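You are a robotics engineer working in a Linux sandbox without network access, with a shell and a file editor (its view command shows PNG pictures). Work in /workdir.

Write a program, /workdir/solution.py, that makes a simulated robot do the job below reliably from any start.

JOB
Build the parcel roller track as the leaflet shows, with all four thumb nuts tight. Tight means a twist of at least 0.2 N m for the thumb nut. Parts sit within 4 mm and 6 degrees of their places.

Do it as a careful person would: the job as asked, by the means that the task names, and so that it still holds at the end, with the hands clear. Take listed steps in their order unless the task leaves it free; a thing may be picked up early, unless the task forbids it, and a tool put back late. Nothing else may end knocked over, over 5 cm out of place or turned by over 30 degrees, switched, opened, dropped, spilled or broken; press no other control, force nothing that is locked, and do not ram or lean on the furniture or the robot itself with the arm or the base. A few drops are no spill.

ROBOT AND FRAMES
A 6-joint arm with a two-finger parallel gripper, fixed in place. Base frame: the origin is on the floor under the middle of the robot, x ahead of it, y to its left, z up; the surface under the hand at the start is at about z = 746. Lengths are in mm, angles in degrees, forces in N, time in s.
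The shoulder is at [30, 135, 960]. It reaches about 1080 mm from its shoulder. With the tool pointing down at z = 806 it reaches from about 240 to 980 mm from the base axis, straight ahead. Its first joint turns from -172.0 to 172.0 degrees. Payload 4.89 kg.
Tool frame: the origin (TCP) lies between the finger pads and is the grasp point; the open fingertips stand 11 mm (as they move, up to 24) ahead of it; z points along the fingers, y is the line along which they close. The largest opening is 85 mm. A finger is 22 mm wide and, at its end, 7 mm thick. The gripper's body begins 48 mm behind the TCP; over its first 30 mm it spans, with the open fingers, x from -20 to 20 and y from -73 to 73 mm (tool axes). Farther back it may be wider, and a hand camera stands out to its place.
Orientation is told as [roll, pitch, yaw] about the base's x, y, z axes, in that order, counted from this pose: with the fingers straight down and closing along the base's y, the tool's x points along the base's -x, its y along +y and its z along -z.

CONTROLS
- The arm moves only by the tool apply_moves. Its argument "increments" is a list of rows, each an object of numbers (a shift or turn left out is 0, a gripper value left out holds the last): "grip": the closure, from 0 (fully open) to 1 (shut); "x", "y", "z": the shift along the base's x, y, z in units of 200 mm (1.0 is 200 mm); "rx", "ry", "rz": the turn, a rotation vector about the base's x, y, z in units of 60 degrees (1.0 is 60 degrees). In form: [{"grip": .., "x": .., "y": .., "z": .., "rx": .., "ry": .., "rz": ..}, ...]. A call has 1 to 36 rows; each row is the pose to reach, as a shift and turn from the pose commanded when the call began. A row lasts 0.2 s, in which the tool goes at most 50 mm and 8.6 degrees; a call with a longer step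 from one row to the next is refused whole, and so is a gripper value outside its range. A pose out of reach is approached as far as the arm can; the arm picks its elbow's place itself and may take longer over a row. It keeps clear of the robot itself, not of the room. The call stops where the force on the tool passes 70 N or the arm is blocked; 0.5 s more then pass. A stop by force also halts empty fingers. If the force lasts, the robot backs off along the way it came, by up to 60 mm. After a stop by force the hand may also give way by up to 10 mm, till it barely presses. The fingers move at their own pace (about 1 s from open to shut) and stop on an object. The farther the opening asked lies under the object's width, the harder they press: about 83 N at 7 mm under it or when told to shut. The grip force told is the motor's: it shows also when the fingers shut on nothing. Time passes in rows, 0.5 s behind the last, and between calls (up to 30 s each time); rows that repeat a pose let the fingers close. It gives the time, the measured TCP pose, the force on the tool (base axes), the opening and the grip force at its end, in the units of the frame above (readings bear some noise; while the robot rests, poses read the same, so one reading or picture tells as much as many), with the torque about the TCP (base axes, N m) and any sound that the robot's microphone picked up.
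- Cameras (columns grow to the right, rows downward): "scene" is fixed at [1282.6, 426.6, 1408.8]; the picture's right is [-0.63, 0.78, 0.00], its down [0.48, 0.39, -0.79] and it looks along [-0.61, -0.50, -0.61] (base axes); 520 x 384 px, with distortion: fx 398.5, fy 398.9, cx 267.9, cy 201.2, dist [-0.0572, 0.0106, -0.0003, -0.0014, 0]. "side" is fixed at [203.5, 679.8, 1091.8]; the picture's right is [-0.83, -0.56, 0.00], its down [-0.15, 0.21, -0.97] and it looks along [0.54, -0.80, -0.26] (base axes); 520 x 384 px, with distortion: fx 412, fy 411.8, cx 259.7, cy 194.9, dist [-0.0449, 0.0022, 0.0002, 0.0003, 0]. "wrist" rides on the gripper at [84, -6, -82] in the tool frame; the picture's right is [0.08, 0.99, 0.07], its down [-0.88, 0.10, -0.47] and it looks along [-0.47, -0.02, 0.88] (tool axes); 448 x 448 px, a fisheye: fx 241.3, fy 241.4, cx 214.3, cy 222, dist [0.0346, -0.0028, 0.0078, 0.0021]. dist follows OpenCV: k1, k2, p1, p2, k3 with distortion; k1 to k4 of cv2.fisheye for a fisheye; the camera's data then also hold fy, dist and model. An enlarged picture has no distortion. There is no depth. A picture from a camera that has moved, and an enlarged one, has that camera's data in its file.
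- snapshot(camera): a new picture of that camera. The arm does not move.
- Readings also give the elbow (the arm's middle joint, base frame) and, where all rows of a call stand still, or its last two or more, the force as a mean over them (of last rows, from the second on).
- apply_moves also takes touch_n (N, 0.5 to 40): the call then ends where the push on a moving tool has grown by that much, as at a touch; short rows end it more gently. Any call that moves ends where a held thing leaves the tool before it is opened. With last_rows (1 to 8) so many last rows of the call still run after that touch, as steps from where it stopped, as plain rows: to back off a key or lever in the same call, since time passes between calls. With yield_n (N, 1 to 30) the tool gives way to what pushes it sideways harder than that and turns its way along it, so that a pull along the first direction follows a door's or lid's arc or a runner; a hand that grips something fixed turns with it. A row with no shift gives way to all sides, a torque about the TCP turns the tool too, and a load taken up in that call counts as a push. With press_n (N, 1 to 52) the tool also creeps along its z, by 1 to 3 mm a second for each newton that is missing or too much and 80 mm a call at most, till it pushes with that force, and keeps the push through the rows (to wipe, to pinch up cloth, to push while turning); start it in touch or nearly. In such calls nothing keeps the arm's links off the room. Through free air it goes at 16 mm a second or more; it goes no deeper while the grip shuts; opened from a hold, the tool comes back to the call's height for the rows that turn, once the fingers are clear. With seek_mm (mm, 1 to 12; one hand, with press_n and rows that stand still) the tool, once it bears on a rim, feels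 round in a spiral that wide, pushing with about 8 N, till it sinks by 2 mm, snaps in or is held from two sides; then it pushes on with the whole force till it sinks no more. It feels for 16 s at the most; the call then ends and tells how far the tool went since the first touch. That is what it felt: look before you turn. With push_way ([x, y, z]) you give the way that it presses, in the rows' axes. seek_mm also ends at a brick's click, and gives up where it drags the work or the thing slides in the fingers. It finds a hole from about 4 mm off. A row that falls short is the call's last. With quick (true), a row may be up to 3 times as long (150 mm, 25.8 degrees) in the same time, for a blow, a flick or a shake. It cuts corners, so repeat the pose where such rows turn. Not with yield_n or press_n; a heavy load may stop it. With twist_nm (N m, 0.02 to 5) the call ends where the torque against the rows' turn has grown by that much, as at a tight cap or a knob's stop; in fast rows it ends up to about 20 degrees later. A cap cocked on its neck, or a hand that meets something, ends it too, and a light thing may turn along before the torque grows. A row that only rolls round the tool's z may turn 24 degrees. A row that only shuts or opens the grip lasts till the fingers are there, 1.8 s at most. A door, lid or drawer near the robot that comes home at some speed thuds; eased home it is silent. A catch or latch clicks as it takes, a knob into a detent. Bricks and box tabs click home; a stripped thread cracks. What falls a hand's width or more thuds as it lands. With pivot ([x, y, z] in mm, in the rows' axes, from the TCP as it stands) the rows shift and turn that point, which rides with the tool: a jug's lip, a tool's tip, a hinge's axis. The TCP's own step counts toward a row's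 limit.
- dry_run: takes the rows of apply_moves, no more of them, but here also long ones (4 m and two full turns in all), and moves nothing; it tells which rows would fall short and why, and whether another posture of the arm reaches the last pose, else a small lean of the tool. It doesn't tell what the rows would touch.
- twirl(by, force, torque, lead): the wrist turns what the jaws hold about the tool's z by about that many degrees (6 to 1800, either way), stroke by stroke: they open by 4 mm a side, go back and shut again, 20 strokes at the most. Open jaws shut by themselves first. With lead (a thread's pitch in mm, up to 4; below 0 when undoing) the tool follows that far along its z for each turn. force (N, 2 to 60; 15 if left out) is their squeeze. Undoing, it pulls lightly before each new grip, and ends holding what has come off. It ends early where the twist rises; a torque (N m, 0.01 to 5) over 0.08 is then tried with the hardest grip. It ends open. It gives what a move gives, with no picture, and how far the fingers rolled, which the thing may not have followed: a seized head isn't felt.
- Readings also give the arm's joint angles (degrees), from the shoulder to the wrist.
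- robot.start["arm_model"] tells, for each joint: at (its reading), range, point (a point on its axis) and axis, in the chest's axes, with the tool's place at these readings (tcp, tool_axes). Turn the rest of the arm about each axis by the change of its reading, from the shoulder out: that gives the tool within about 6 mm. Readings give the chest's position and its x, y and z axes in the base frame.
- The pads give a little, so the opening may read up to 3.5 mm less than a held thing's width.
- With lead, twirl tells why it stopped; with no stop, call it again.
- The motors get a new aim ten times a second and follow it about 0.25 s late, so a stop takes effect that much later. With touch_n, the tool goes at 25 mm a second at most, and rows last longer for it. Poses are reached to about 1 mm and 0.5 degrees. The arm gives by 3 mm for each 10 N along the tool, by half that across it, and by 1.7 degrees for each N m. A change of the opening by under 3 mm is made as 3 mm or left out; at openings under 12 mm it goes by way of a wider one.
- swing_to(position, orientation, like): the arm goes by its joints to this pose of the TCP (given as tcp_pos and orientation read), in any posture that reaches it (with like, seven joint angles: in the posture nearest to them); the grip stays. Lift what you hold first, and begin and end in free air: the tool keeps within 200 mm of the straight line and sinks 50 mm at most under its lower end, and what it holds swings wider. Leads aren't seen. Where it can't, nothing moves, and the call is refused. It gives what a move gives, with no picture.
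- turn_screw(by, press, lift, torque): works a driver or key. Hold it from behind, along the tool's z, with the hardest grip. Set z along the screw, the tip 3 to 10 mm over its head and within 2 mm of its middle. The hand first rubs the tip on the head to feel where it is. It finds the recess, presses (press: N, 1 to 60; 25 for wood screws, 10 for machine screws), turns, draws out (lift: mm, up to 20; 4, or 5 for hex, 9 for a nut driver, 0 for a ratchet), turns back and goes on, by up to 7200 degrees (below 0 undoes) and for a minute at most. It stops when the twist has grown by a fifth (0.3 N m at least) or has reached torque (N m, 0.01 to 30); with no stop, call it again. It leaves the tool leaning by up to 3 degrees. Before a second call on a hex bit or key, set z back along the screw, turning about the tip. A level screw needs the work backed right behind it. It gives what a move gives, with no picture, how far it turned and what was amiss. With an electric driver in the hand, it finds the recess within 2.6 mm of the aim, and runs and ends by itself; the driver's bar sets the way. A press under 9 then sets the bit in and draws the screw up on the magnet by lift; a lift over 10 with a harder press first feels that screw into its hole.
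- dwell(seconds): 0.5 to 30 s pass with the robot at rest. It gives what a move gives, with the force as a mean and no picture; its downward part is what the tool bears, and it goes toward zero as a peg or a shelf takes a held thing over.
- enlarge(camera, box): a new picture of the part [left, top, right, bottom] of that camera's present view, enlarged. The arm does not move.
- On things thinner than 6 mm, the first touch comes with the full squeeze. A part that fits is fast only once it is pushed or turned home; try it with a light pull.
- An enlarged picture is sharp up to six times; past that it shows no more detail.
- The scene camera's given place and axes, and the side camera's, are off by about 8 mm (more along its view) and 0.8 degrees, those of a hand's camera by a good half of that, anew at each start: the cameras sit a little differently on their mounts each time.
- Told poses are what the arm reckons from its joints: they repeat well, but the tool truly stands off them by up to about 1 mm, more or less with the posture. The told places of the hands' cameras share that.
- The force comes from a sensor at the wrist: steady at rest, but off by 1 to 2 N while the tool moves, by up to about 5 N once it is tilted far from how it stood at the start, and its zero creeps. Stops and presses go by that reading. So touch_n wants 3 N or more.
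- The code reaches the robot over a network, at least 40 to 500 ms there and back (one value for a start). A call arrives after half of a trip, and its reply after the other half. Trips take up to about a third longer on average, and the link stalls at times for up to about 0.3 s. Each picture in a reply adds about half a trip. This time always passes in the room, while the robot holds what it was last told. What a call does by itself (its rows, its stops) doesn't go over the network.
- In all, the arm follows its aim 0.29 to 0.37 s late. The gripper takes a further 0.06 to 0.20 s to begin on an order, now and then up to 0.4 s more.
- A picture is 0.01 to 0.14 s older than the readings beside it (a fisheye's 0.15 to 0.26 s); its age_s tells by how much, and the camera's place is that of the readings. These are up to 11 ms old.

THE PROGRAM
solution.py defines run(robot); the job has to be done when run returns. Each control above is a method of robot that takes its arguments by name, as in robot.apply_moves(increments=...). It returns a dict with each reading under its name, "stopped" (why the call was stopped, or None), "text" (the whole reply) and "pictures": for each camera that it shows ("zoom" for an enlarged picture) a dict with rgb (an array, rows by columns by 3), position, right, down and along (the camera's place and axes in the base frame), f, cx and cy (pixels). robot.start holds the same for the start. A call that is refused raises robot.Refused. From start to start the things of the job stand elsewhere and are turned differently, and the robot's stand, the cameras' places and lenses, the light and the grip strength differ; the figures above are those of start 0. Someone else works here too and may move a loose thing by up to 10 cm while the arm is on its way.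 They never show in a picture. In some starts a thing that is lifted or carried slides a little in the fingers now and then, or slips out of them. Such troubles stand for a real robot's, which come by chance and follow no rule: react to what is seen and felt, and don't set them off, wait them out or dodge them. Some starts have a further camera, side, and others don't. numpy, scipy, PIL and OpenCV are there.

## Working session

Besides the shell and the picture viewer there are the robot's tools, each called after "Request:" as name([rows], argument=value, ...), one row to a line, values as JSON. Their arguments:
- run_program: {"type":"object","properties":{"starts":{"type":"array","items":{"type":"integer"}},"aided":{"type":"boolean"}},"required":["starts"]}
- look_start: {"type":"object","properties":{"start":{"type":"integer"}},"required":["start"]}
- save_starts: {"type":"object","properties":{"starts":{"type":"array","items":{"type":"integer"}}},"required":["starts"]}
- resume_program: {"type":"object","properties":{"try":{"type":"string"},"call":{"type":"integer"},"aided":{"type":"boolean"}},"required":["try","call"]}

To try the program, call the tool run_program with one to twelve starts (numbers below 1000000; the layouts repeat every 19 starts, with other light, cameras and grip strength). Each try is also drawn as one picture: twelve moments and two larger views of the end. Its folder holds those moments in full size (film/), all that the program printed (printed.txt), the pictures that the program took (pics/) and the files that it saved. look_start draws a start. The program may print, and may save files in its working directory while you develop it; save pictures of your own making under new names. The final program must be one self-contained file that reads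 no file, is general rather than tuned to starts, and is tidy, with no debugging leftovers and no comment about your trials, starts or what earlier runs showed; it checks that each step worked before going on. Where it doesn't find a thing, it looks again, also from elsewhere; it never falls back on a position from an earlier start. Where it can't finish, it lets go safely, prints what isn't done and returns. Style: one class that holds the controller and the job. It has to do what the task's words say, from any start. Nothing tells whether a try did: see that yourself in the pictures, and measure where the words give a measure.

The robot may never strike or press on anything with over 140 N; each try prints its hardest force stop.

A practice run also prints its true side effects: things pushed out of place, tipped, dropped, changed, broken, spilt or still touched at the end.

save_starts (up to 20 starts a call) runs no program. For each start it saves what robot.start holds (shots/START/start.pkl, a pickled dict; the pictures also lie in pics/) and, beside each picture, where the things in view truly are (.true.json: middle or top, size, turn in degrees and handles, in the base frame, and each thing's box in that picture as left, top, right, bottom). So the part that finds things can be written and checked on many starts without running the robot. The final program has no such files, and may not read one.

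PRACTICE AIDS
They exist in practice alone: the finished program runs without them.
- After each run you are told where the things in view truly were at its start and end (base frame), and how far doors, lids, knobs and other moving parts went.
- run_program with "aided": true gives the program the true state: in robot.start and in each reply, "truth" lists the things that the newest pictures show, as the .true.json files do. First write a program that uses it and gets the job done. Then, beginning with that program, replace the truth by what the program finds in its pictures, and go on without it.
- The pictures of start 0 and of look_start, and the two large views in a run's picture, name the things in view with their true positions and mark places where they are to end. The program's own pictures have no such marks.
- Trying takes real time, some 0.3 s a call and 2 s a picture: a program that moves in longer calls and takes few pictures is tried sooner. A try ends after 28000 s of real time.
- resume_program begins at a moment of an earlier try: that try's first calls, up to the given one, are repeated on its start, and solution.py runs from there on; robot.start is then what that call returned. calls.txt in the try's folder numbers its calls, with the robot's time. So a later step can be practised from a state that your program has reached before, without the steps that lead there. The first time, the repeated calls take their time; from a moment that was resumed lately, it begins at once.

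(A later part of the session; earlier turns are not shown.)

```bash
cd /workdir && cat src/b_find.py src/c_arm.py
```

```text
# ---------------------------------------------------------------- finding things

UPRIGHT, ON_SIDE = np.eye(3), turn(90 * X)
# How a thing can rest: its axes, its origin's height, the height of its clearest edges over the
# origin, and the turn about the vertical after which it looks the same (0: any turn).
RESTS = {
    "frame": [(UPRIGHT, 0, 7, 180)],
    "railed frame": [(UPRIGHT, 0, 66, 180)],
    "steel roller": [(UPRIGHT, 14, 0, 180)],
    "brake roller": [(UPRIGHT, 14, 0, 180)],
    "end stop": [(UPRIGHT, 35, 35, 180), (ON_SIDE, 3, 3, 180)],
    "spacer": [(UPRIGHT, 24, 24, 0), (ON_SIDE, 9, 0, 180)],
    "guide rail": [(UPRIGHT, 5, 5, 180)],
    "thumb nut": [(UPRIGHT, 8, 8, 0), (ON_SIDE, 13.5, 0, 180)],
}
# The bounds of each part's colour under any light: logarithms of red over green, red over blue, and green.
TINTS = {
    "steel roller": ((-0.28, -0.5, 4.2), (0.28, 0.45, 9)),
    "brake roller": ((0.28, 0.55, 3.5), (9, 9, 9)),
    "end stop": ((0.45, 0.4, 0), (9, 9, 9)),
    "spacer": ((-0.25, -0.4, 3.6), (0.25, 0.5, 9)),
    "guide rail": ((-0.1, 0.5, 4), (0.45, 9, 9)),
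    "thumb nut": ((-0.25, -0.4, 0), (0.25, 0.4, 4.8)),
}


def spot(views, model, rest, middle, half, count):
    """The likeliest places of a thing like model that rests on the level plane through middle, best first."""
    kind, size = model.kind, model.size
    axes, height, level, period = rest
    rows = edges_of(kind, axes.T @ (2000 * Z))
    rows = rows[~hidden_by(thing(kind, np.eye(4), 1.0, model.solids), rows[:, :3], axes.T @ (2000 * Z))]
    rows = rows[np.abs(rows[:, :3] @ axes[2] - level) < 15]
    rows = rows[np.unique(np.linspace(0, len(rows) - 1, 72).astype(int))]
    points, along, out = (rows[:, k:k + 3] @ axes[:2].T for k in (0, 3, 6))
    normals = along[:, ::-1] * [1, -1]
    normals[(normals * out).sum(1) < 0] *= -1
    facing, looks = np.arctan2(normals[:, 1], normals[:, 0]), rows[:, 9].astype(int)
    radius = np.linalg.norm(points, axis=1).max() * size
    grain = max(0.8, radius / 45)
    colours, valid, places = plan_of(views, middle + (height + level) * size * Z, half, grain / 2)
    colours, valid, places = logs(cv2.GaussianBlur(colours, (0, 0), 1.0))[::2, ::2], valid[::2, ::2], places[::2, ::2]
    valid = cv2.erode(valid.astype(np.uint8), np.ones((7, 7), np.uint8))
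    down, right = np.gradient(colours, axis=(0, 1))
    pad, n = int(radius / grain) + 2, len(colours)

    @lru_cache(maxsize=None)
    def response(look, sector):
        c, s = np.float32([np.cos(sector * np.pi / 12), np.sin(sector * np.pi / 12)])
        power = strength(c * right + s * down, look) - np.abs(strength(c * down - s * right, look))
        power = np.maximum(power - 0.004, 0) * valid
        power = (power / (power + 0.025)).astype(np.float32)
        return np.pad(0.7 * cv2.dilate(power, np.ones((3, 3), np.uint8)) + 0.3 * power, pad)

    best, best_yaw = np.zeros((n, n), np.float32), np.zeros((n, n))
    for yaw in np.arange(0, max(period, 1), np.degrees(2.2 * grain / radius)):
        offsets = np.round(points @ turn(yaw * Z)[:2, :2].T * size / grain).astype(int) + pad
        sectors = np.round((facing + np.radians(yaw)) * 12 / np.pi).astype(int) % np.where(looks == ANY, 12, 24)
        score = np.zeros((n, n), np.float32)
        for (i, j), look, sector in zip(offsets, looks, sectors):
            score += response(look, sector)[j:j + n, i:i + n]
        best_yaw[score > best] = yaw
        best = np.maximum(best, score)
    found = []
    for _ in range(count):
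        j, i = np.unravel_index(best.argmax(), best.shape)
        if best[j, i] < 0.22 * len(points):
            break
        found.append(thing(kind, pose(places[j, i] - level * size * Z, turn(best_yaw[j, i] * Z) @ axes), size, model.solids))
        found[-1].score = best[j, i] / len(points)
        cv2.circle(best, (int(i), int(j)), 12, 0, -1)
    return found


def has_its_colour(item, views):
    colours = []
    for view in views:
        pixels = project(view, core(item))
        colours += list(colours_at(view, pixels[None])[0][in_picture(view, pixels)])
    if not colours:
        return False
    red, green, blue = np.median(logs(np.array(colours)), 0)
    low, high = TINTS[item.kind]
    return all(a < value < b for a, value, b in zip(low, (red - green, red - blue, green), high))


def squared(at, limit):
    """A pose set square to the vertical if it is so within limit; else None."""
    k = np.abs(at[2, :3]).argmax()
    error = np.degrees(np.cross(at[:3, k] * np.sign(at[2, k]), Z))
    return pose(at[:3, 3], turn(error) @ at[:3, :3]) if np.linalg.norm(error) < limit else None


def moved(item, at):
    return thing(item.kind, at, item.size, item.solids)


def best_of(tries):
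    return max(tries, key=lambda each: each.match)


def best_fit(item, guesses, views, slack, others, axes=np.eye(3)):
    """A thing in the pose that fits the views best, starting from each of several guesses."""
    tries = [fit(moved(item, at), views, slack, (6, 4, 2.5, 1.5), others, axes) for at in guesses]
    tries = sorted(tries, key=lambda each: -each.match)[:3]
    return best_of(fit(each, views, slack, (2, 1, 0.6, 0.4), others, axes) for each in tries)


def pin_down(part, views, others):
    """Gives a part its exact pose from close views from several sides, however it lies."""
    guesses = [part.at]
    if part.kind == "thumb nut":
        guesses.append(part.at @ pose(5 * Z, turn(180 * X)))
    best = best_fit(part, guesses, views, (5, 5, 5, 2, 2, 5), others)
    # Edges that lie close together can be taken for one another, which a small jolt puts right.
    for k, jolt in enumerate(np.random.default_rng(0).normal(0, 2.5, (24, 2, 3))):
        if k == 8 and best.match < 0.7:
            sight = unit(eye_of(views[-1])[:3, 3] - part.at[:3, 3])
            length = part.at[:3, np.argmax(part.solids[0][1])]
            across = unit(np.cross(Z, length)) if abs(length[2]) < 0.9 else part.at[:3, 2]
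            askew = [pose(at[:3, 3] + nearer * sight, turn(tilt * across) @ at[:3, :3]) for at, nearer, tilt
                     in product(guesses, (-12, 0, 12, 24), (-24, -16, -8, 0, 8, 16, 24))]
            best = best_of([best, best_fit(part, askew, views, (8, 8, 8, 10, 10, 10), others)])
        if best.match < 0.85:
            at, tilt = (part.at, 0.05) if k < 8 else (best.at, 4)
            at = at @ pose(jolt[0], turn(jolt[1] * tilt / 4 * min(1, 50 / radius_of(part))))
            best = best_of([best, fit(moved(part, at), views, (5, 5, 5, tilt, tilt, 4), (3, 2, 1.5, 1, 0.6, 0.4), others)])
    square = squared(best.at, 1 if part.kind == "guide rail" else 3)
    if square is not None:
        best = fit(moved(part, square), views, (5, 5, 5, 0.01, 0.01, 5), (1, 0.6, 0.4), others)
    part.at, part.match = best.at, best.match


def shared_points(views):
    """Where the small marks lie that show in both of two views."""
    sift, rays, marks = cv2.SIFT_create(contrastThreshold=0.015), [], []
    for view in views:
        keys, looks = sift.detectAndCompute(cv2.normalize(view.rgb.mean(2), None, 0, 255, cv2.NORM_MINMAX, cv2.CV_8U), None)
        if len(keys) < 2:
            return np.zeros((0, 3))
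        rays.append(unit(np.array([[*(key.pt - view.centre), view.f] for key in keys])) @ eye_of(view)[:3, :3].T)
        marks.append(looks)
    pairs = cv2.BFMatcher(crossCheck=True).match(*marks)
    a, b = rays[0][[pair.queryIdx for pair in pairs]], rays[1][[pair.trainIdx for pair in pairs]]
    eye, baseline = eye_of(views[0])[:3, 3], eye_of(views[1])[:3, 3] - eye_of(views[0])[:3, 3]
    across = np.cross(a, b)
    points = eye + a * ((np.cross(baseline, b) * across).sum(1) / ((across ** 2).sum(1) + 1e-12))[:, None]
    return points[np.abs(unit(across) @ baseline) < 3]


def leaflet_among(points, table):
    """The leaflet, an A3 board that leans back by 30 degrees, as a block with its stand; None if no such face is there."""
    points = points[np.abs(points[:, 2] - table - 140) < 115]
    most, leaflet = 15, None
    for yaw in range(-60, 61, 2) if len(points) else ():
        axes = turn(yaw * Z) @ turn(30 * Y)
        depth, aside, _ = ((points - table * Z) @ axes).T
        on_face = max(np.abs(depth - depth[:, None]) < 6, key=sum)
        if on_face.sum() > most:
            most, (right, left) = on_face.sum(), np.percentile(aside[on_face], (2, 98))
            foot = turn(yaw * Z) @ [depth[on_face].mean() / axes[2, 2], (right + left) / 2, table]
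            leaflet = thing("leaflet", pose(foot, axes), 1.0, [((100, 0, 155), (100, 230, 155), None)])
    return leaflet


# ---------------------------------------------------------------- arm and hand

WIDEST = 85.0
FINGERS_DOWN = np.diag([-1.0, 1.0, -1.0])
CAMERA_HOUSING = ((88, 0, -102), (24, 26, 17), None)


def tool_axes(yaw, pitch=0.0, roll=0.0):
    return Rotation.from_euler("xyz", [roll, pitch, yaw], degrees=True).as_matrix() @ FINGERS_DOWN


def fingertip(opening):
    """How far the fingertips stand ahead of the TCP."""
    return 24.3 - 57.2 + np.sqrt(57.2 ** 2 - (opening / 2 - 5.8) ** 2)


def fingertips(tool, opening):
    return carry(tool, [[0, side * (opening / 2 + 3.5), fingertip(opening)] for side in (-1, 1)])


def hand(at, opening):
    """The gripper as a thing."""
    tip, gap = fingertip(opening), opening / 2
    solids = [((0, 0, -63), (20, 73, 15), None), ((0, 0, -190), (48, 48, 112), 2)]
    # The pad, the knuckle behind it and the links: half width, thickness and reach toward the tip.
    for (half, thickness, end), side in product(((11, 7, tip), (7.5, 11, tip - 7.5), (7.5, 13.3, tip - 11.5),
                                                 (19.5, 16, tip - 38), (19.5, 32, tip - 43)), (-1, 1)):
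        solids.append(((0, side * (gap + thickness / 2), (end - 48) / 2), (half, thickness / 2, (end + 48) / 2), None))
    return thing("hand", at, 1.0, solids)


@lru_cache(maxsize=None)
def hand_skin(opening):
    return skin((*hand(np.eye(4), opening).solids, CAMERA_HOUSING))


def arm_pose(model, joints):
    """The tool's pose in the chest's frame at these joint angles, and its Jacobian (per degree)."""
    chain, points, axes = np.eye(4), [], []
    for angle, point, axis in zip(joints - model["at"], np.array(model["point"]), np.array(model["axis"])):
        points.append(carry(chain, point))
        axes.append(chain[:3, :3] @ axis)
        spin = turn(angle * axis)
        chain = chain @ pose(point - spin @ point, spin)
    tool = chain @ pose(model["tcp"], np.array(model["tool_axes"]).T)
    return tool, np.vstack([np.radians(np.cross(axes, tool[:3, 3] - np.array(points))).T, np.array(axes).T])


def arm_joints(model, goal):
    """Joint angles, elbow up, for a pose in the chest's frame; None where it is out of reach."""
    joints = np.array(model["at"], float)
    joints[0] += heading(goal[:3, 3]) - heading(model["tcp"])
    tool, _ = arm_pose(model, joints)
    joints[-1] += heading(tool[:3, :3].T @ goal[:3, 0])
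    for _ in range(30):
        tool, jacobian = arm_pose(model, joints)
        miss = np.r_[goal[:3, 3] - tool[:3, 3], turn_vector(goal[:3, :3] @ tool[:3, :3].T)]
        if np.abs(miss).max() < 0.2:
            joints[-1] = wrapped(joints[-1])
            return joints
        step = jacobian.T @ np.linalg.solve(jacobian @ jacobian.T + 0.02 * np.eye(6), miss)
        joints += step * min(1, 20 / np.abs(step).max())
    return None
```

```bash
cd /workdir && sed -n 1,330p src/d_job.py
```

```text
# ---------------------------------------------------------------- holding parts

def hold(width, gap, level, bite, depth, offsets=(0,), proud=0.0, axes=np.eye(3)):
    """A way to hold a part across the y of axes, from about their z, and to set it in.

    gap lies between the part and each opened finger. The fingers aim at a point at the height level and
    at one of the offsets along x, and their tips go past it by bite. The part sinks into its place by
    depth, of which proud is left when it is let go.
    """
    return Record(width=width, gap=gap, level=level, bite=bite, depth=depth, offsets=offsets, proud=proud, axes=axes)


HOLDS = {
    "steel roller": hold(28, 1.7, 0, 5, 16, (0, -20, 20)),
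    "brake roller": hold(28, 1.7, 0, 5, 16, (0, -20, 20)),
    "end stop": hold(6, 4, 23, 12, 32, (0, -25, 25, -45, 45)),
    "spacer": hold(18, 2.5, 14, 5.5, 71.2),
    "guide rail": hold(34, 2.5, 0, 3.8, 23.2, (0, -25, 25, -50, 50)),
    "thumb nut": hold(27.5, 2.5, 0, 4.5, 13.2, proud=5.5),
}
# For parts that lie so that they have to be stood on edge before they can be taken the usual way.
TURNING_HOLDS = {
    "end stop": hold(70, 3, 35, 6, 42, axes=np.column_stack([Y, Z, X])),
    "thumb nut": hold(27.5, 2.5, 0, 9, 5, axes=turn(90 * Y)),
}


def same_poses(item):
    """The poses in which a part would look as it does; of a round part, those with a level y."""
    axes, spin = item.at[:3, :3], item.solids[0][2]
    if spin is None:
        return [item.at @ pose(axes=turn(180 * flip)) for flip in (0 * X, X, Y, Z)]
    poses = []
    for axis in [axes[:, spin]] if item.kind == "thumb nut" else [axes[:, spin], -axes[:, spin]]:
        others = [turn((heading(axes[:, 0]) + yaw) * Z) @ X for yaw in range(0, 360, 15)] if abs(axis[2]) > 0.9 else [Z, -Z]
        for y in unit(np.cross(axis, others)):
            columns = [np.cross(y, axis), y, axis] if spin == 2 else [axis, y, np.cross(axis, y)]
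            poses.append(pose(item.at[:3, 3], np.column_stack(columns)))
    return poses


def leaflet_steps(far):
    """Each part's kind, the place of its middle in the frame and its turn there, in the leaflet's order.

    far is the sign of the frame's y on the side away from the robot, which is built first.
    """
    sides = (80 * far, -80 * far)
    return ([("steel roller", (u, 0, 34), 90) for u in NOTCHES if u != NOTCHES[-2]]
            + [("brake roller", (NOTCHES[-2], 0, 34), 90), ("end stop", (STOP_SLOT, 0, 49), 90)]
            + [("spacer", (u, v, 32), 0) for v in sides for u in (-115, 115)]
            + [("guide rail", (0, v, 61), 0) for v in sides]
            + [("thumb nut", (u, v, 74), 0) for v in sides for u in (-115, 115)])


# ---------------------------------------------------------------- the job

Setback = RuntimeError  # a step went wrong and has to be begun again
TIGHT = 0.3  # N m, well over the 0.2 N m that the job asks for
BOARD = 8.0  # the height of the boards on which the parts are laid out
# Where to look for parts, from the frame's middle.
STATIONS = [(0, 330), (0, -380), (-150, -420), (130, -400), (0, -260), (-130, 330), (130, 330), (-120, 0), (60, 0)]
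WRIST_END = 158  # how far the last joint is turned either way


class TrackBuilder:
    def __init__(self, robot):
        self.robot = robot
        self.frame, self.table, self.size = None, 750.0, 1.0
        self.steps, self.done = leaflet_steps(1), []
        self.begun = set()  # the steps whose part has been carried to its place
        self.loose = []  # parts whose place is known
        self.bumps = []  # where something unseen may stand in the fingers' way
        self.fixtures = []  # what else the hand has to keep clear of
        self.stations = list(STATIONS)
        self.clues, self.blanks = [], []  # where a part went missing, and where a close look showed none
        self.held = None
        start = robot.start
        self.model = start["arm_model"]
        self.chest = pose(start["chest position"], np.array(start["chest axes"]).T)
        self.take(start)
        self.aim = self.home = self.tool
        self.lens = start["pictures"]["wrist"]
        self.mount = np.linalg.inv(self.tool) @ camera_pose(self.lens)
        self.seat = Record(error=np.eye(4))

    # ------------------------------------------------------------ moving

    def take(self, reply):
        self.reply = reply
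        self.tool = pose(reply["tcp_pos"], tool_axes(*reply["orientation"][::-1]))
        self.opening = reply["gripper_width"]

    def joints_for(self, goal, bend=14):
        """The joint angles for a pose, or None unless it leaves the elbow so much bend."""
        joints = arm_joints(self.model, np.linalg.inv(self.chest) @ goal)
        if joints is None or joints[3] < bend:
            return None
        low, high = np.array(self.model["range"]).T
        return joints if ((joints > low + 6) & (joints < high - 6))[high > low].all() else None

    def steps_between(self, start, goal, speed):
        """Poses a row apart on the straight way, turning the way round that the wrist allows."""
        twist = wrapped(heading(goal[:3, 1]) - heading(start[:3, 1]))
        if abs(twist) > 20 or np.linalg.norm(goal[:2, 3] - start[:2, 3]) > 100:
            a, b = (arm_joints(self.model, np.linalg.inv(self.chest) @ end) for end in (start, goal))
            if a is not None and b is not None:
                twist += 360 * round((b[0] - b[-1] - a[0] + a[-1] - twist) / 360)
        tilt = turn_vector(turn(-twist * Z) @ goal[:3, :3] @ start[:3, :3].T)
        shift = goal[:3, 3] - start[:3, 3]
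        n = int(np.ceil(max(np.linalg.norm(shift) / (0.2 * speed), (abs(twist) + np.linalg.norm(tilt)) / 8.2) - 1e-3))
        return [pose(start[:3, 3] + k * shift, turn(k * twist * Z) @ turn(k * tilt) @ start[:3, :3])
                for k in np.linspace(0, 1, n + 1)[1:]]

    def send(self, steps, opening=None, **options):
        """Runs through poses, one a row; tells whether the arm got to the last one without a stop."""
        for first in range(0, len(steps), 36):
            rows = []
            for step in steps[first:first + 36]:
                change = [*(step[:3, 3] - self.aim[:3, 3]) / 200, *turn_vector(step[:3, :3] @ self.aim[:3, :3].T) / 60]
                rows.append(dict(zip(("x", "y", "z", "rx", "ry", "rz"), map(float, change))))
                if opening is not None:
                    rows[-1]["grip"] = float(np.clip(1 - opening / WIDEST, 0, 1))
            try:
                self.take(self.robot.apply_moves(increments=rows, **options))
            except self.robot.Refused as refusal:
                raise Setback(f"a move was refused ({refusal})") from None
            self.aim = self.tool if self.reply["stopped"] else step
            if self.held and self.opening < self.held.width - 4:
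                lost, self.held = self.held, None
                self.clues.append(self.tool[:3, 3])
                self.grip(lost.plan.opening)
                raise Setback(f"the {lost.kind} has slipped out of the fingers")
            if self.reply["stopped"]:
                return False
        return True

    def move(self, *goals, speed=240, opening=None, rest=3, **options):
        steps = [self.aim]
        for goal in goals:
            steps += self.steps_between(steps[-1], goal, speed)
        return self.send(steps[1:] + steps[-1:] * rest, opening, **options)

    def go(self, *goals, **options):
        """A move through free air."""
        if not self.move(*goals, **options):
            raise Setback(f"the arm was {self.reply['stopped']}")
        # Rows count from the commanded pose, which isn't told: the readings keep aim from drifting off it.
        lag = np.linalg.inv(self.aim) @ self.tool
        self.aim = self.aim @ pose(0.3 * lag[:3, 3], turn(0.3 * turn_vector(lag[:3, :3])))

    def settle(self, goal, **options):
        """Goes to a pose exactly."""
        for _ in range(3):
            self.go(goal, **options)
            if np.linalg.norm((carry(goal, 30 * Z) - carry(self.tool, 30 * Z))[:2]) < 0.65:
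                break

    def cruising(self, at):
        """A pose raised so far that the hand and what it holds pass over everything on the table."""
        points = np.vstack([carry(at, hand_skin(60)), *([outline(self.in_hand(at))] if self.held else [])])
        top = max([self.table + 86 * self.size] + [outline(part)[:, 2].max() for part in self.loose])
        lift = max(0, top + 20 - points[:, 2].min())
        while any(distance_to(fixture, points + lift * Z).min() < 15 for fixture in self.fixtures):
            lift += 10
        return shifted(at, lift * Z)

    def travel(self, *goals, opening=None):
        """Goes up to cruising height and on to the poses, or as near over them as that height allows."""
        steps = [self.cruising(self.aim)]
        for goal in goals:
            steps += self.steps_between(steps[-1], self.cruising(goal), 220)
        self.go(*map(self.cruising, steps), opening=opening)

    def feel(self, goal, speed=25, force=5):
        """Goes toward a pose till something is touched; tells how far short of it the hand ended."""
        way = unit(goal[:3, 3] - self.aim[:3, 3])
        arrived = self.move(goal, speed=speed, rest=1, touch_n=force)
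        short = (goal[:3, 3] - self.tool[:3, 3]) @ way
        if not arrived:
            self.aim = shifted(goal, -short * way)
        return short

    def grip(self, opening):
        self.send([self.aim] * 2, opening)

    # ------------------------------------------------------------ looking

    def zoom(self, point, half):
        """An enlarged view from the hand camera of what lies within about half of a point."""
        local = within(self.tool @ self.mount @ self.seat.error, point)
        rim = (local[:2] + half * np.array([[-1, 0], [1, 0], [0, -1], [0, 1]])) / max(local[2], 20)
        lens = self.lens
        matrix = np.array([[lens["f"], 0, lens["cx"]], [0, lens["fy"], lens["cy"]], [0, 0, 1]])
        pixels = cv2.fisheye.distortPoints(rim[None], matrix, np.array(lens["dist"], float))[0]
        side = np.clip(np.ptp(pixels, axis=0).max() / 2, 24, 175)
        middle = np.clip((pixels.min(0) + pixels.max(0)) / 2, side, np.array(lens["rgb"].shape[1::-1]) - 1 - side)
        box = [int(round(edge)) for edge in (*(middle - side), *(middle + side))]
        picture = self.robot.enlarge(camera="wrist", box=box)["pictures"]["zoom"]
        return view_of(picture, self.seat, hand(self.tool, self.opening))

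    def zoom_on(self, item):
        return self.zoom(item.at[:3, 3], radius_of(item) + 18)

    def look_from(self, point, distance, yaw=None, pitch=0.0, roll=0.0, opening=None):
        """Brings the camera to see a point clear of the fingers: from straight above with pitch and
        roll at 0, else from as near to the angles as the arm gets. Tells whether it could."""
        outward = unit(point * [1, 1, 0])
        for slant, swivel in product((0, 8, 16, 24, 32, 40, -12, -24), (0, 25, -25)):
            axes = (turn(slant * np.cross(outward, Z))
                    @ tool_axes((heading(point) if yaw is None else yaw) + swivel, 8 + pitch, roll))
            goal = self.cruising(pose(point - axes @ (self.mount[:3, 3] + distance * turn(-8 * Y) @ Z), axes))
            if self.joints_for(goal, 24) is not None:
                self.travel(goal, opening=opening)
                return True
        return False

    def place_of(self, step):
        kind, middle, yaw = step
        return thing(kind, self.frame.at @ pose(np.multiply(middle, self.size), turn(yaw * Z)), self.size)

    def around(self, item, reach=260):
        """The other things near a thing."""
        return [other for other in (self.frame, *self.fixtures, *self.loose)
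                if other is not item and distance_to(other, item.at[:3, 3]) < reach]

    def forget(self, part):
        self.loose = [other for other in self.loose if other is not part]

    # ------------------------------------------------------------ the frame

    def spot_frame(self, middle, models):
        """One picture from high over a point, and where it shows the frame; models differ in size."""
        self.look_from(middle, 430)
        views = [self.zoom(middle, 310)]
        spots = [found for model in models for found in spot(views, model, RESTS[model.kind][0], middle, 480, 1)]
        return views, max(spots, key=lambda found: found.score, default=None)

    def find_frame(self):
        models = [thing("frame", np.eye(4), size) for size in (0.92, 0.98, 1.04)]
        for x, y in ((660, 0), (620, -200), (620, 200), (780, 0), (520, 0)):
            views, frame = self.spot_frame(np.array([x, y, self.table]), models)
            if frame:
                frame = best_of(fit(moved(frame, frame.at @ pose(axes=turn(yaw * Z))), views,
                                    (20, 20, 40, 0.01, 0.01, 10), (12, 8, 4, 2)) for yaw in (0, 180))
                if frame.match > 0.5 and self.measure_frame(frame):
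                    self.steps = leaflet_steps(1 if frame.at[:2, 1] @ frame.at[:2, 3] > 0 else -1)
                    return
        raise Setback("the track frame isn't found")

    def measure_frame(self, frame):
        """Finds the frame's pose and size and the camera's true seat from views all round the frame."""
        outward = heading(frame.at[:3, 3])
        yaw = outward + wrapped(2 * (heading(frame.at[:3, 1]) - outward)) / 2
        middle, views = pose(frame.at[:3, 3] + 40 * Z, turn((yaw - 90) * Z)), []
        for u, distance, swivel, pitch, roll in ((0, 400, 0, -22, 0), (-100, 230, 0, 15, 0), (-60, 260, -90, 0, 0),
                                                 (0, 300, 0, 0, 25), (100, 230, 0, 0, -22), (60, 260, 90, 0, 0)):
            if self.look_from(carry(middle, u * X), distance, yaw + swivel, pitch, roll, WIDEST):
                for side in (-1, 1):
                    point, half = ((u / 2 + 100 * side) * X, 110) if abs(u) < 80 else (1.2 * u * X + 60 * side * Y, 70)
                    views.append(self.zoom(carry(middle, point), half))
        slack = (20, 20, 40, 0.01, 0.01, 10)
        fit(frame, views, slack, (12, 10, 8, 6, 5, 4, 3, 2, 1), calibrate=True)
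        frame = best_fit(frame, [frame.at, frame.at @ pose(axes=turn(180 * Z))], views, slack, ())
        if fit(frame, views, slack, (4, 3, 2, 1.5, 1, 0.6, 0.5), calibrate=True).match < 0.8:
            self.seat.error = np.eye(4)
            return False
        self.frame, self.table, self.size = frame, frame.at[2, 3], frame.size
        return True

    def sight_frame(self, point, *steps):
        """Brings the frame's pose up to date from a picture of its part round a point, with the parts of
        further steps on it. If it isn't there, it is sought from above, and the answer is False."""
        others, views = [*self.loose, *([self.in_hand()] if self.held else [])], [self.zoom(point, 130)]
        model = thing(self.frame.kind, self.frame.at, self.size, frame_solids([*self.done, *steps]))
        slack = (3, 3, 0.05, 0.01, 0.01, 1)
        rough = [fit(moved(model, model.at), views, slack, reaches, others) for reaches in ((4, 3), (12, 8, 6, 4, 3))]
        # The rails have some play on the studs, so the last word is with the frame's own edges.
        frame = best_of(fit(thing("frame", each.at, self.size, model.solids), views, slack, (2, 1, 0.6, 0.4), others)
                        for each in rough)
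        in_place = frame.match > 0.6
        if not in_place:
            views, found = self.spot_frame(model.at[:3, 3], [model])
            at = (found or model).at
            at = at @ pose(axes=turn((0 if at[:3, 0] @ model.at[:3, 0] > 0 else 180) * Z))
            guesses = [model.at] + [at @ pose(42 * k * self.size * X) for k in (-1, 0, 1)]
            frame = best_fit(model, guesses, views, (20, 20, 0.05, 0.01, 0.01, 10), self.loose)
            if frame.match < 0.5:
                raise Setback("the track frame isn't seen")
        self.frame.at = frame.at
        return in_place

    def find_leaflet(self):
        """Finds the leaflet behind the frame from two views, so that the hand can keep clear of it."""
        for aside in (0, -150, 150):
            point, views = self.frame.at[:3, 3] + [300, aside, 110], []
            for swivel in (-11, 11):
                self.look_from(point, 440, swivel, -45, opening=WIDEST)
                views.append(self.zoom(point, 330))
            leaflet = leaflet_among(shared_points(views), self.table)
            if leaflet and distance_to(leaflet, outline(self.frame)).min() > -10:
                self.fixtures.append(leaflet)
                return

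    # ------------------------------------------------------------ finding the parts

    def wanted(self, kind):
        """How many parts of a kind are neither built in nor known to lie somewhere."""
        return (sum(step[0] == kind and step not in self.done for step in self.steps)
                - sum(part.kind == kind for part in self.loose))

    def is_new(self, part, eye):
        """Whether a part is neither inside or behind something known, nor just a known one's image."""
        points, others = core(part), self.around(part)
        beyond = eye + 1.5 * (points - eye)
        twins = [other for other in (*others, *map(self.place_of, self.done)) if other.solids is part.solids]
        return not (any((distance_to(other, points) < 0).mean() > 0.1 for other in others)
                    or any(hidden_by(other, points, eye).mean() > 0.7 for other in others)
                    or any(hidden_by(twin, beyond, eye).mean() > 0.6 + 0.3 * (part.solids is ROLLER) for twin in twins))

    def candidates(self, views, kind, bases, middle):
        """What looks like a part of a kind, resting at one of some heights over the table; likeliest first."""
        count = sum(SOLIDS[step[0]] is SOLIDS[kind] for step in self.steps) + 4
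        found = [part for rest, base in product(RESTS[kind], bases)
                 for part in spot(views, thing(kind, np.eye(4), self.size), rest, middle + base * Z, 250, count)
                 if part.score > 0.45 and has_its_colour(part, views) and self.is_new(part, eye_of(views[0])[:3, 3])]
        for part in found:
            part.score -= 0.1 * sum(np.linalg.norm((part.at[:3, 3] - blank)[:2]) < 15 for blank in self.blanks)
        return sorted(found, key=lambda part: -part.score)
```

```bash
cd /workdir && sed -n 330,800p src/d_job.py
```

```text
        return sorted(found, key=lambda part: -part.score)

    def scan(self, point, sought, closely):
        """Looks for missing parts within about 220 mm of a point. Those that are laid out as usual are just
        noted. Others of the kind sought are examined; closely, also faint ones and those on top of things."""
        middle = self.frame.at[:3, 3] + np.clip(point - self.frame.at[:3, 3], (-250, -440, 0), (200, 440, 0))
        self.look_from(middle, 360, 0, opening=WIDEST)
        views = [self.zoom(middle + [a, b, 0], 115) for a, b in product((-110, 110), repeat=2)]
        eye = eye_of(views[0])[:3, 3]

        def is_missing(part):
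            return self.wanted(part.kind) > 0 and self.is_new(part, eye)

        for kind in (kind for kind in HOLDS if self.wanted(kind) > 0):
            for part in self.candidates(views, kind, (16 if kind == "guide rail" else 7,), middle):
                if (part.score > (0.66 if kind == "end stop" else 0.72) and part.at[2, 2] > 0.9 and is_missing(part)
                        and distance_to(self.frame, part.at[:3, 3]) > 25
                        and fit(part, views, (5, 5, 3, 0.01, 0.01, 5), (3, 2, 1, 0.7), self.around(part)).match > 0.35):
                    self.loose.append(part)
        tried = []
        for part in self.candidates(views, sought, (4, 22, 44) if closely else (4,), middle) if self.wanted(sought) > 0 else ():
            at = part.at
            if len(tried) < 3 and (closely or part.score > 0.66) and is_missing(part) and not any(
                    np.linalg.norm((at - other)[:2, 3]) < 20 and np.allclose(at[2, :3], other[2, :3]) for other in tried):
                if self.examine(part, views=views) and is_missing(part):
                    self.loose.append(part)
                else:
                    tried.append(at)
                    self.blanks.append(at[:3, 3])

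    def search(self, kind):
        """Looks for the missing parts of a kind: where one went missing, then all round, then closely."""
        while self.clues:
            clue = self.clues.pop()
            for aside in (0 * X, -130 * X, 150 * Y, -150 * Y):
                if self.wanted(kind) > 0:
                    self.scan(clue + aside, kind, True)
        for k in range(2 * len(self.stations)):
            if self.wanted(kind) > 0:
                self.stations.append(self.stations.pop(0))
                self.scan(self.frame.at[:3, 3] + [*self.stations[-1], 0], kind, k >= len(self.stations))

    def examine(self, part, tool=None, views=()):
        """Measures a part's pose from the side and from over the tool's pose for taking it; tells whether it is there."""
        middle, views = part.at[:3, 3], [view for view in views if in_picture(view, project(view, part.at[:3, 3]))]
        yaw = heading(middle if tool is None else np.cross(tool[:3, 1], Z))
        roll = 20 if (turn(yaw * Z) @ Y) @ (self.frame.at[:3, 3] / 2 - middle) < 0 else -20
        distance = max(230, 2.1 * radius_of(part))
        if self.look_from(middle, distance, yaw, -8, roll, WIDEST):
            views.insert(0, self.zoom_on(part))
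        if tool is not None and tool[2, 2] < -0.9:
            self.travel(tool)
        else:
            self.look_from(middle, distance, yaw, -25, -roll / 2)
        views.insert(0, self.zoom_on(part))
        pin_down(part, views, self.around(part))
        latest = fit(moved(part, part.at), views[:1], (0.5, 0.5, 0.5, 0.1, 0.1, 0.1), (1,), self.around(part))
        return (part.match > 0.56 and latest.match > 0.48 and has_its_colour(part, views[:2])
                and self.is_new(part, eye_of(views[0])[:3, 3]))

    # ------------------------------------------------------------ taking a part

    def in_hand(self, tool=None):
        return thing(self.held.kind, (self.tool if tool is None else tool) @ self.held.at, self.size)

    def awkwardness(self, tool, opening, others):
        """How poor a pose is for the opened hand; infinite where it is out of reach or hits something."""
        points = carry(tool, hand_skin(round(opening)))
        if angle_between(tool[:3, 2], -Z) > 58 or points[:, 2].min() < self.table - 0.5:
            return np.inf
        room = np.array([np.inf] + [distance_to(other, points).min() for other in others])
        joints = self.joints_for(tool) if room.min() > -2 else None
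        if joints is None or self.joints_for(shifted(tool, 100 * Z), 8) is None:
            return np.inf
        cramped = np.interp(room, (-2, 1, 5, 25), (30, 9, 1, 0)).sum()
        for tip, bump in product(fingertips(tool, opening), self.bumps):
            cramped += 40 * np.exp(-np.linalg.norm((tip - bump)[:2]) / 7)
        return cramped + abs(joints[-1]) / 60 + 0.2 * max(0, 30 - joints[3])

    def plan_with(self, hold, part, places):
        """The best way to bring a part to one of some places with a hold."""
        opening = min(hold.width * self.size + 2 * hold.gap, WIDEST)
        near_part, near_place = self.around(part, 150), self.around(places[0], 150)
        near_place = [other for other in near_place if other is not part]
        floor, tip = outline(part)[:, 2].min(), fingertip(hold.width * self.size)
        if part.kind == "thumb nut":  # one finger may come down on the edge of a board beside it
            floor = max(floor, self.table + BOARD * self.size)
        best = Record(cost=np.inf)
        for cost, lean, offset in sorted((abs(lean) / 4 + abs(offset) / 8, lean, offset) for offset in hold.offsets
                                         for lean in (0, 10, -10, 20, -20, 35, -35, 45, -45, 55, -55)):
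            if cost >= best.cost:
                break
            bite = hold.bite * self.size - 5 * abs(np.sin(np.radians(lean)))
            grasp = (pose(axes=hold.axes) @ pose(np.multiply([offset, 0, hold.level], self.size), turn(lean * Y) @ FINGERS_DOWN)
                     @ pose((bite - tip) * Z))
            picks = [(np.inf, None, None)]
            for at in same_poses(part):
                sunk = floor + 1.2 - carry(at @ grasp, [[-11, 0, tip], [11, 0, tip]])[:, 2].min()
                tool = shifted(at @ grasp, max(sunk, 0) * Z)
                picks.append((self.awkwardness(tool, opening, near_part), tool, np.linalg.inv(at) @ tool))
            pick_cost, tool, grasp = min(picks, key=lambda pick: pick[0])
            for end in (end for place in places for end in same_poses(place) if cost + pick_cost < best.cost):
                total = cost + pick_cost + self.awkwardness(shifted(end @ grasp, hold.proud * Z), opening, near_place)
                if total < best.cost:
                    best = Record(cost=total, hold=hold, opening=opening, tool=tool, grasp=grasp, end=end)
        return best

    def plan(self, part, place):
        """The best way to bring a part to its place, or else to stand it on edge first."""
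        plan = self.plan_with(HOLDS[part.kind], part, [place])
        if plan.cost < np.inf or part.kind not in TURNING_HOLDS:
            return plan
        if part.kind == "end stop":
            between_rollers = np.multiply([(NOTCHES[3] + NOTCHES[4]) / 2, 0, PLATE_TOP + 69], self.size)
            stands = [self.frame.at @ pose(between_rollers, np.column_stack([Z, X, Y]))]
        else:
            middle = [*part.at[:2, 3], outline(part)[:, 2].min() + 13.5 * self.size]
            stands = [pose(middle, turn(yaw * Z) @ ON_SIDE) for yaw in range(0, 360, 30)]
        plan = self.plan_with(TURNING_HOLDS[part.kind], part, [thing(part.kind, at, self.size) for at in stands])
        plan.cost += 100
        return plan

    def reach_for(self, part, tool, opening):
        """Lowers the opened fingers round a part; gives the pose over it from which they came."""
        across = tool[:3, 1]
        up = unit(Z - across[2] * across)
        height = max(self.table + 62 * self.size, outline(part)[:, 2].max()) + 10 - carry(tool, hand_skin(30))[:, 2].min()
        over = shifted(tool, height / up[2] * up)
        self.travel(over, opening=opening)
        self.settle(over)
        if self.feel(tool) > 2:
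            self.bumps += list(fingertips(self.tool, opening))
            self.go(over)
            raise Setback(f"the fingers met something beside the {part.kind}")
        return over

    def fetch(self, place):
        """Takes up a part for a place."""
        kind = place.kind
        if self.clues or not any(part.kind == kind for part in self.loose):
            self.search(kind)
        plans = [(self.plan(part, place), part) for part in self.loose if part.kind == kind]
        if not plans:
            raise Setback(f"no {kind} is found")
        # What lies on the frame is in the way, so it goes first.
        plan, part = min(plans, key=lambda each: each[0].cost - 500 * (distance_to(self.frame, outline(each[1])).min() < 15))
        seen_at = part.at[:3, 3]
        if not self.examine(part, plan.tool if plan.cost < np.inf else None):
            self.forget(part)
            self.clues.append(seen_at)
            self.blanks.append(seen_at)
            raise Setback(f"the {kind} isn't where it was seen")
        plan = self.plan(part, place)
        if plan.cost == np.inf:
            raise Setback(f"the fingers can't get at the {kind}")
        over = self.reach_for(part, plan.tool, plan.opening)
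        self.grip(0)
        width = plan.hold.width * self.size
        if not width - 4 < self.opening < width + 2:
            self.grip(plan.opening)
            self.go(over)
            raise Setback(f"the {kind} isn't between the fingers")
        self.forget(part)
        if kind == "spacer" and abs(part.at[2, 2]) > 0.9:
            self.bumps.append(part.at[:3, 3])  # the peg on which it stood
        self.held = Record(kind=kind, at=np.linalg.inv(plan.grasp), width=width, plan=plan)
        self.go(over, speed=100)

    # ------------------------------------------------------------ setting a part in

    def sight_held(self):
        """Measures how the part sits in the fingers, where it may have slid."""
        part, axes = self.in_hand(), self.tool[:3, :3]
        views = [self.zoom_on(part)]
        fit(part, views, (2, 0.3, 0.7, 0.2, 0.7, 0.2), (2, 1, 0.6, 0.4), axes=axes)
        if part.match < 0.85:
            guesses = [self.tool @ pose([x, 0, 18 + z], turn(tilt * Y)) @ pose(-18 * Z) @ self.held.at
                       for x, z, tilt in product((-9, 0, 9), (-5, 0, 5), (-16, -8, 0, 8, 16))]
            slid = best_fit(part, guesses, views, (6, 0.3, 6, 0.2, 8, 0.2), (), axes)
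            if slid.match > part.match + 0.08:
                part = slid
        if part.match < 0.5:
            raise Setback(f"the {part.kind} sits askew in the fingers")
        self.held.at = np.linalg.inv(self.tool) @ part.at

    def let_go(self):
        """Opens the fingers and draws them up; gives the part as it was left."""
        part, plan, self.held = self.in_hand(), self.held.plan, None
        self.grip(plan.opening)
        self.go(shifted(self.aim, 60 * Z), speed=120)
        return part

    def set_down(self, tool):
        """Lowers the held part onto what lies under it with the tool about at a pose, and leaves it there."""
        self.travel(tool)
        self.feel(shifted(tool, -10 * Z), force=4)
        self.loose.append(self.let_go())

    def insert(self, step):
        """Brings the held part into its place, but doesn't let go."""
        hold, end = self.held.plan.hold, np.linalg.inv(self.frame.at) @ self.held.plan.end
        depth = hold.depth * self.size

        def over(height):
            return shifted(self.frame.at @ end @ np.linalg.inv(self.held.at), height * Z)

        if step[0] == "guide rail":  # it is turned on the robot's side, clear of the leaflet behind the frame
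            middle = self.frame.at[:3, 3]
            self.travel(pose(middle - 50 * unit(middle * [1, 1, 0]), over(0)[:3, :3]))
        for _ in range(5):
            self.travel(over(depth + 28))
            self.sight_held()
            if not self.sight_frame(self.place_of(step).at[:3, 3]):
                continue
            self.go(over(depth + 28), over(depth + 3))
            self.settle(over(depth + 3))
            if self.feel(over(depth - 5), speed=8, force=4) < 1.5:
                self.feel(over(hold.proud - 1))
            bottom, before = over(hold.proud + 2.5)[2, 3], np.inf
            while bottom < self.tool[2, 3] < before - 2:  # it bears on a rim, and the last search got it deeper
                before = self.tool[2, 3]
                self.send([self.aim] * 2, press_n=6, seek_mm=3, push_way=[0, 0, -1])
            if self.tool[2, 3] <= bottom:
                return
            self.go(shifted(self.aim, (over(depth + 10) - self.aim)[2, 3] * Z), speed=80)
        raise Setback(f"the {step[0]} doesn't go into its place")

    def is_seated(self, step, proud=0.0):
        """Whether the pictures show a part in its place, or up to proud over it. One that is elsewhere counts as loose again."""
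        self.sight_frame(self.place_of(step).at[:3, 3], step)
        place = self.place_of(step)

        def is_near(part):
            rise = min(part.at[2, 3] - place.at[2, 3], proud)
            return distance_to(place, outline(part) - rise * Z).max() < 3.3 and rise > -7

        views = [self.zoom_on(place)]
        part = best_of(fit(moved(place, place.at @ pose([play, 0, rise])), views, (2, 2, 0.3, 0.2, 0.2, 1), (2, 1.5, 1, 0.6),
                           self.around(place)) for play, rise in product((-2, 0, 2), {0, proud / 2, proud}))
        match = part.match if is_near(part) and has_its_colour(part, views) else 0
        if match > 0.6:
            return True
        part = moved(place, shifted(place.at, proud * Z))
        if not self.examine(part):
            return match > 0.48
        if not is_near(part) and self.wanted(part.kind) > 0:
            self.loose.append(part)
        return is_near(part)

    def look_over(self, step, proud=0.0):
        """Goes to see whether a part is in its place."""
        self.look_from(self.place_of(step).at[:3, 3], 240, heading(self.frame.at[:3, 3]), -15, opening=WIDEST)
        return self.is_seated(step, proud)

    # ------------------------------------------------------------ tightening a nut

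    def roll_to(self, wrist, rate=23.5, **options):
        """Rolls the hand round its own axis to an angle of the last joint; tells whether it got so far."""
        angle = wrist - self.reply["joint angles"][-1]
        calls = int(abs(angle) / 170) + 1
        for _ in range(calls):
            start, angles = self.aim, np.linspace(0, angle / calls, int(abs(angle) / calls / rate) + 2)[1:]
            if not self.send([start @ pose(axes=turn(each * Z)) for each in angles], **options):
                self.aim = start @ pose(axes=turn(heading(start[:3, :3].T @ self.tool[:3, 0]) * Z))
                return False
        return True

    def turn_home(self):
        """Turns a gripped nut on in small steps; tells whether it got tight. Single readings of the twist are rough."""
        twists = [0.0] * 3
        while min(twists[-3:]) < TIGHT and len(twists) < 13:
            self.send([self.aim @ pose(axes=turn(4 * Z))])
            twists.append(self.reply["wrist_torque"][2])
        return np.median(twists[-5:]) >= TIGHT

    def tighten(self, step):
        """Screws down the nut that sits on a stud, stroke by stroke."""
        hold = HOLDS["thumb nut"]
        width = hold.width * self.size
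        opening = width + 2 * hold.gap
        self.sight_frame(self.place_of(step).at[:3, 3], step)
        nut = self.place_of(step)
        tool = pose(nut.at[:3, 3] + (fingertip(width) - hold.bite * self.size) * Z, tool_axes(heading(nut.at[:3, 3])))
        over = self.reach_for(nut, tool, opening)
        snug = tight = False
        for stroke in range(15):
            self.roll_to(-WRIST_END)
            self.grip(0 if snug or stroke > 9 else width - 4)  # a hard grip shakes the frame, so it is the last resort
            gripped = width - 3 < self.opening < width + 2
            if gripped:
                self.move(shifted(self.aim, -1.5 * Z), rest=0)  # a light push, which follows the thread
                snug = not self.roll_to(WRIST_END - 55, 16, twist_nm=0.12)
                tight = snug and self.turn_home()
            self.grip(opening)
            if tight or not gripped:
                break
            self.move(pose(tool[:3, 3], self.aim[:3, :3]), rest=0)
        self.go(pose(over[:3, 3] + 40 * Z, self.aim[:3, :3]), speed=120)
        self.roll_to(0)
        if not tight:
            raise Setback("the thumb nut doesn't get tight")

    # ------------------------------------------------------------ the whole job

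    def put_in(self, step):
        self.fetch(self.place_of(step))
        plan = self.held.plan
        if plan.hold is not HOLDS[step[0]]:
            self.set_down(plan.end @ plan.grasp)
            raise Setback(f"the {step[0]} had to be stood on edge")
        self.begun.add(step)
        self.insert(step)
        self.let_go()
        if not self.is_seated(step, plan.hold.proud):
            self.clues.append(self.place_of(step).at[:3, 3])
            raise Setback(f"the {step[0]} isn't in its place")

    def carry_out(self, step):
        """One try at a step of the leaflet. An earlier one may have left the part in its place."""
        if self.held:
            self.set_down(self.held.plan.tool)
        if step not in self.begun or not self.look_over(step, HOLDS[step[0]].proud):
            self.put_in(step)
        if step[0] == "thumb nut":
            self.tighten(step)
            if not self.is_seated(step):
                raise Setback("the thumb nut isn't down on the rail")
        self.mark([*self.done, step])

    def persist(self, tries, action, *arguments):
        """Begins an action again after each setback; tells whether it came to its end."""
        for _ in range(tries):
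            try:
                action(*arguments)
                return True
            except Setback as trouble:
                print(f"Setback: {trouble}.")
        return False

    def mark(self, done):
        self.done, self.clues = done, []
        kind = "railed frame" if sum(step[0] == "guide rail" for step in done) == 2 else "frame"
        self.frame = thing(kind, self.frame.at, self.size, frame_solids(done))
        self.loose = [part for part in self.loose if distance_to(self.frame, part.at[:3, 3]) > 0]

    def withdraw(self):
        if self.held:
            self.set_down(self.held.plan.tool)
        self.travel(self.home)

    def build(self):
        if self.persist(2, self.find_frame):
            self.persist(2, self.find_leaflet)
            # What the rails will shut in is gone over a second time before they are put on.
            rails = [step[0] for step in self.steps].index("guide rail")
            for step in self.steps[:rails] + self.steps:
                self.mark([other for other in self.done if other != step])
                if not self.persist(15, self.carry_out, step):
                    break
        self.persist(3, self.withdraw)
        left = [step[0] for step in self.steps if step not in self.done]
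        print("Not done: " + ", ".join(f"{left.count(kind)} x {kind}" for kind in dict.fromkeys(left)) + "." if left
              else "The roller track is built, with all four thumb nuts tight.")


def run(robot):
    TrackBuilder(robot).build()
```

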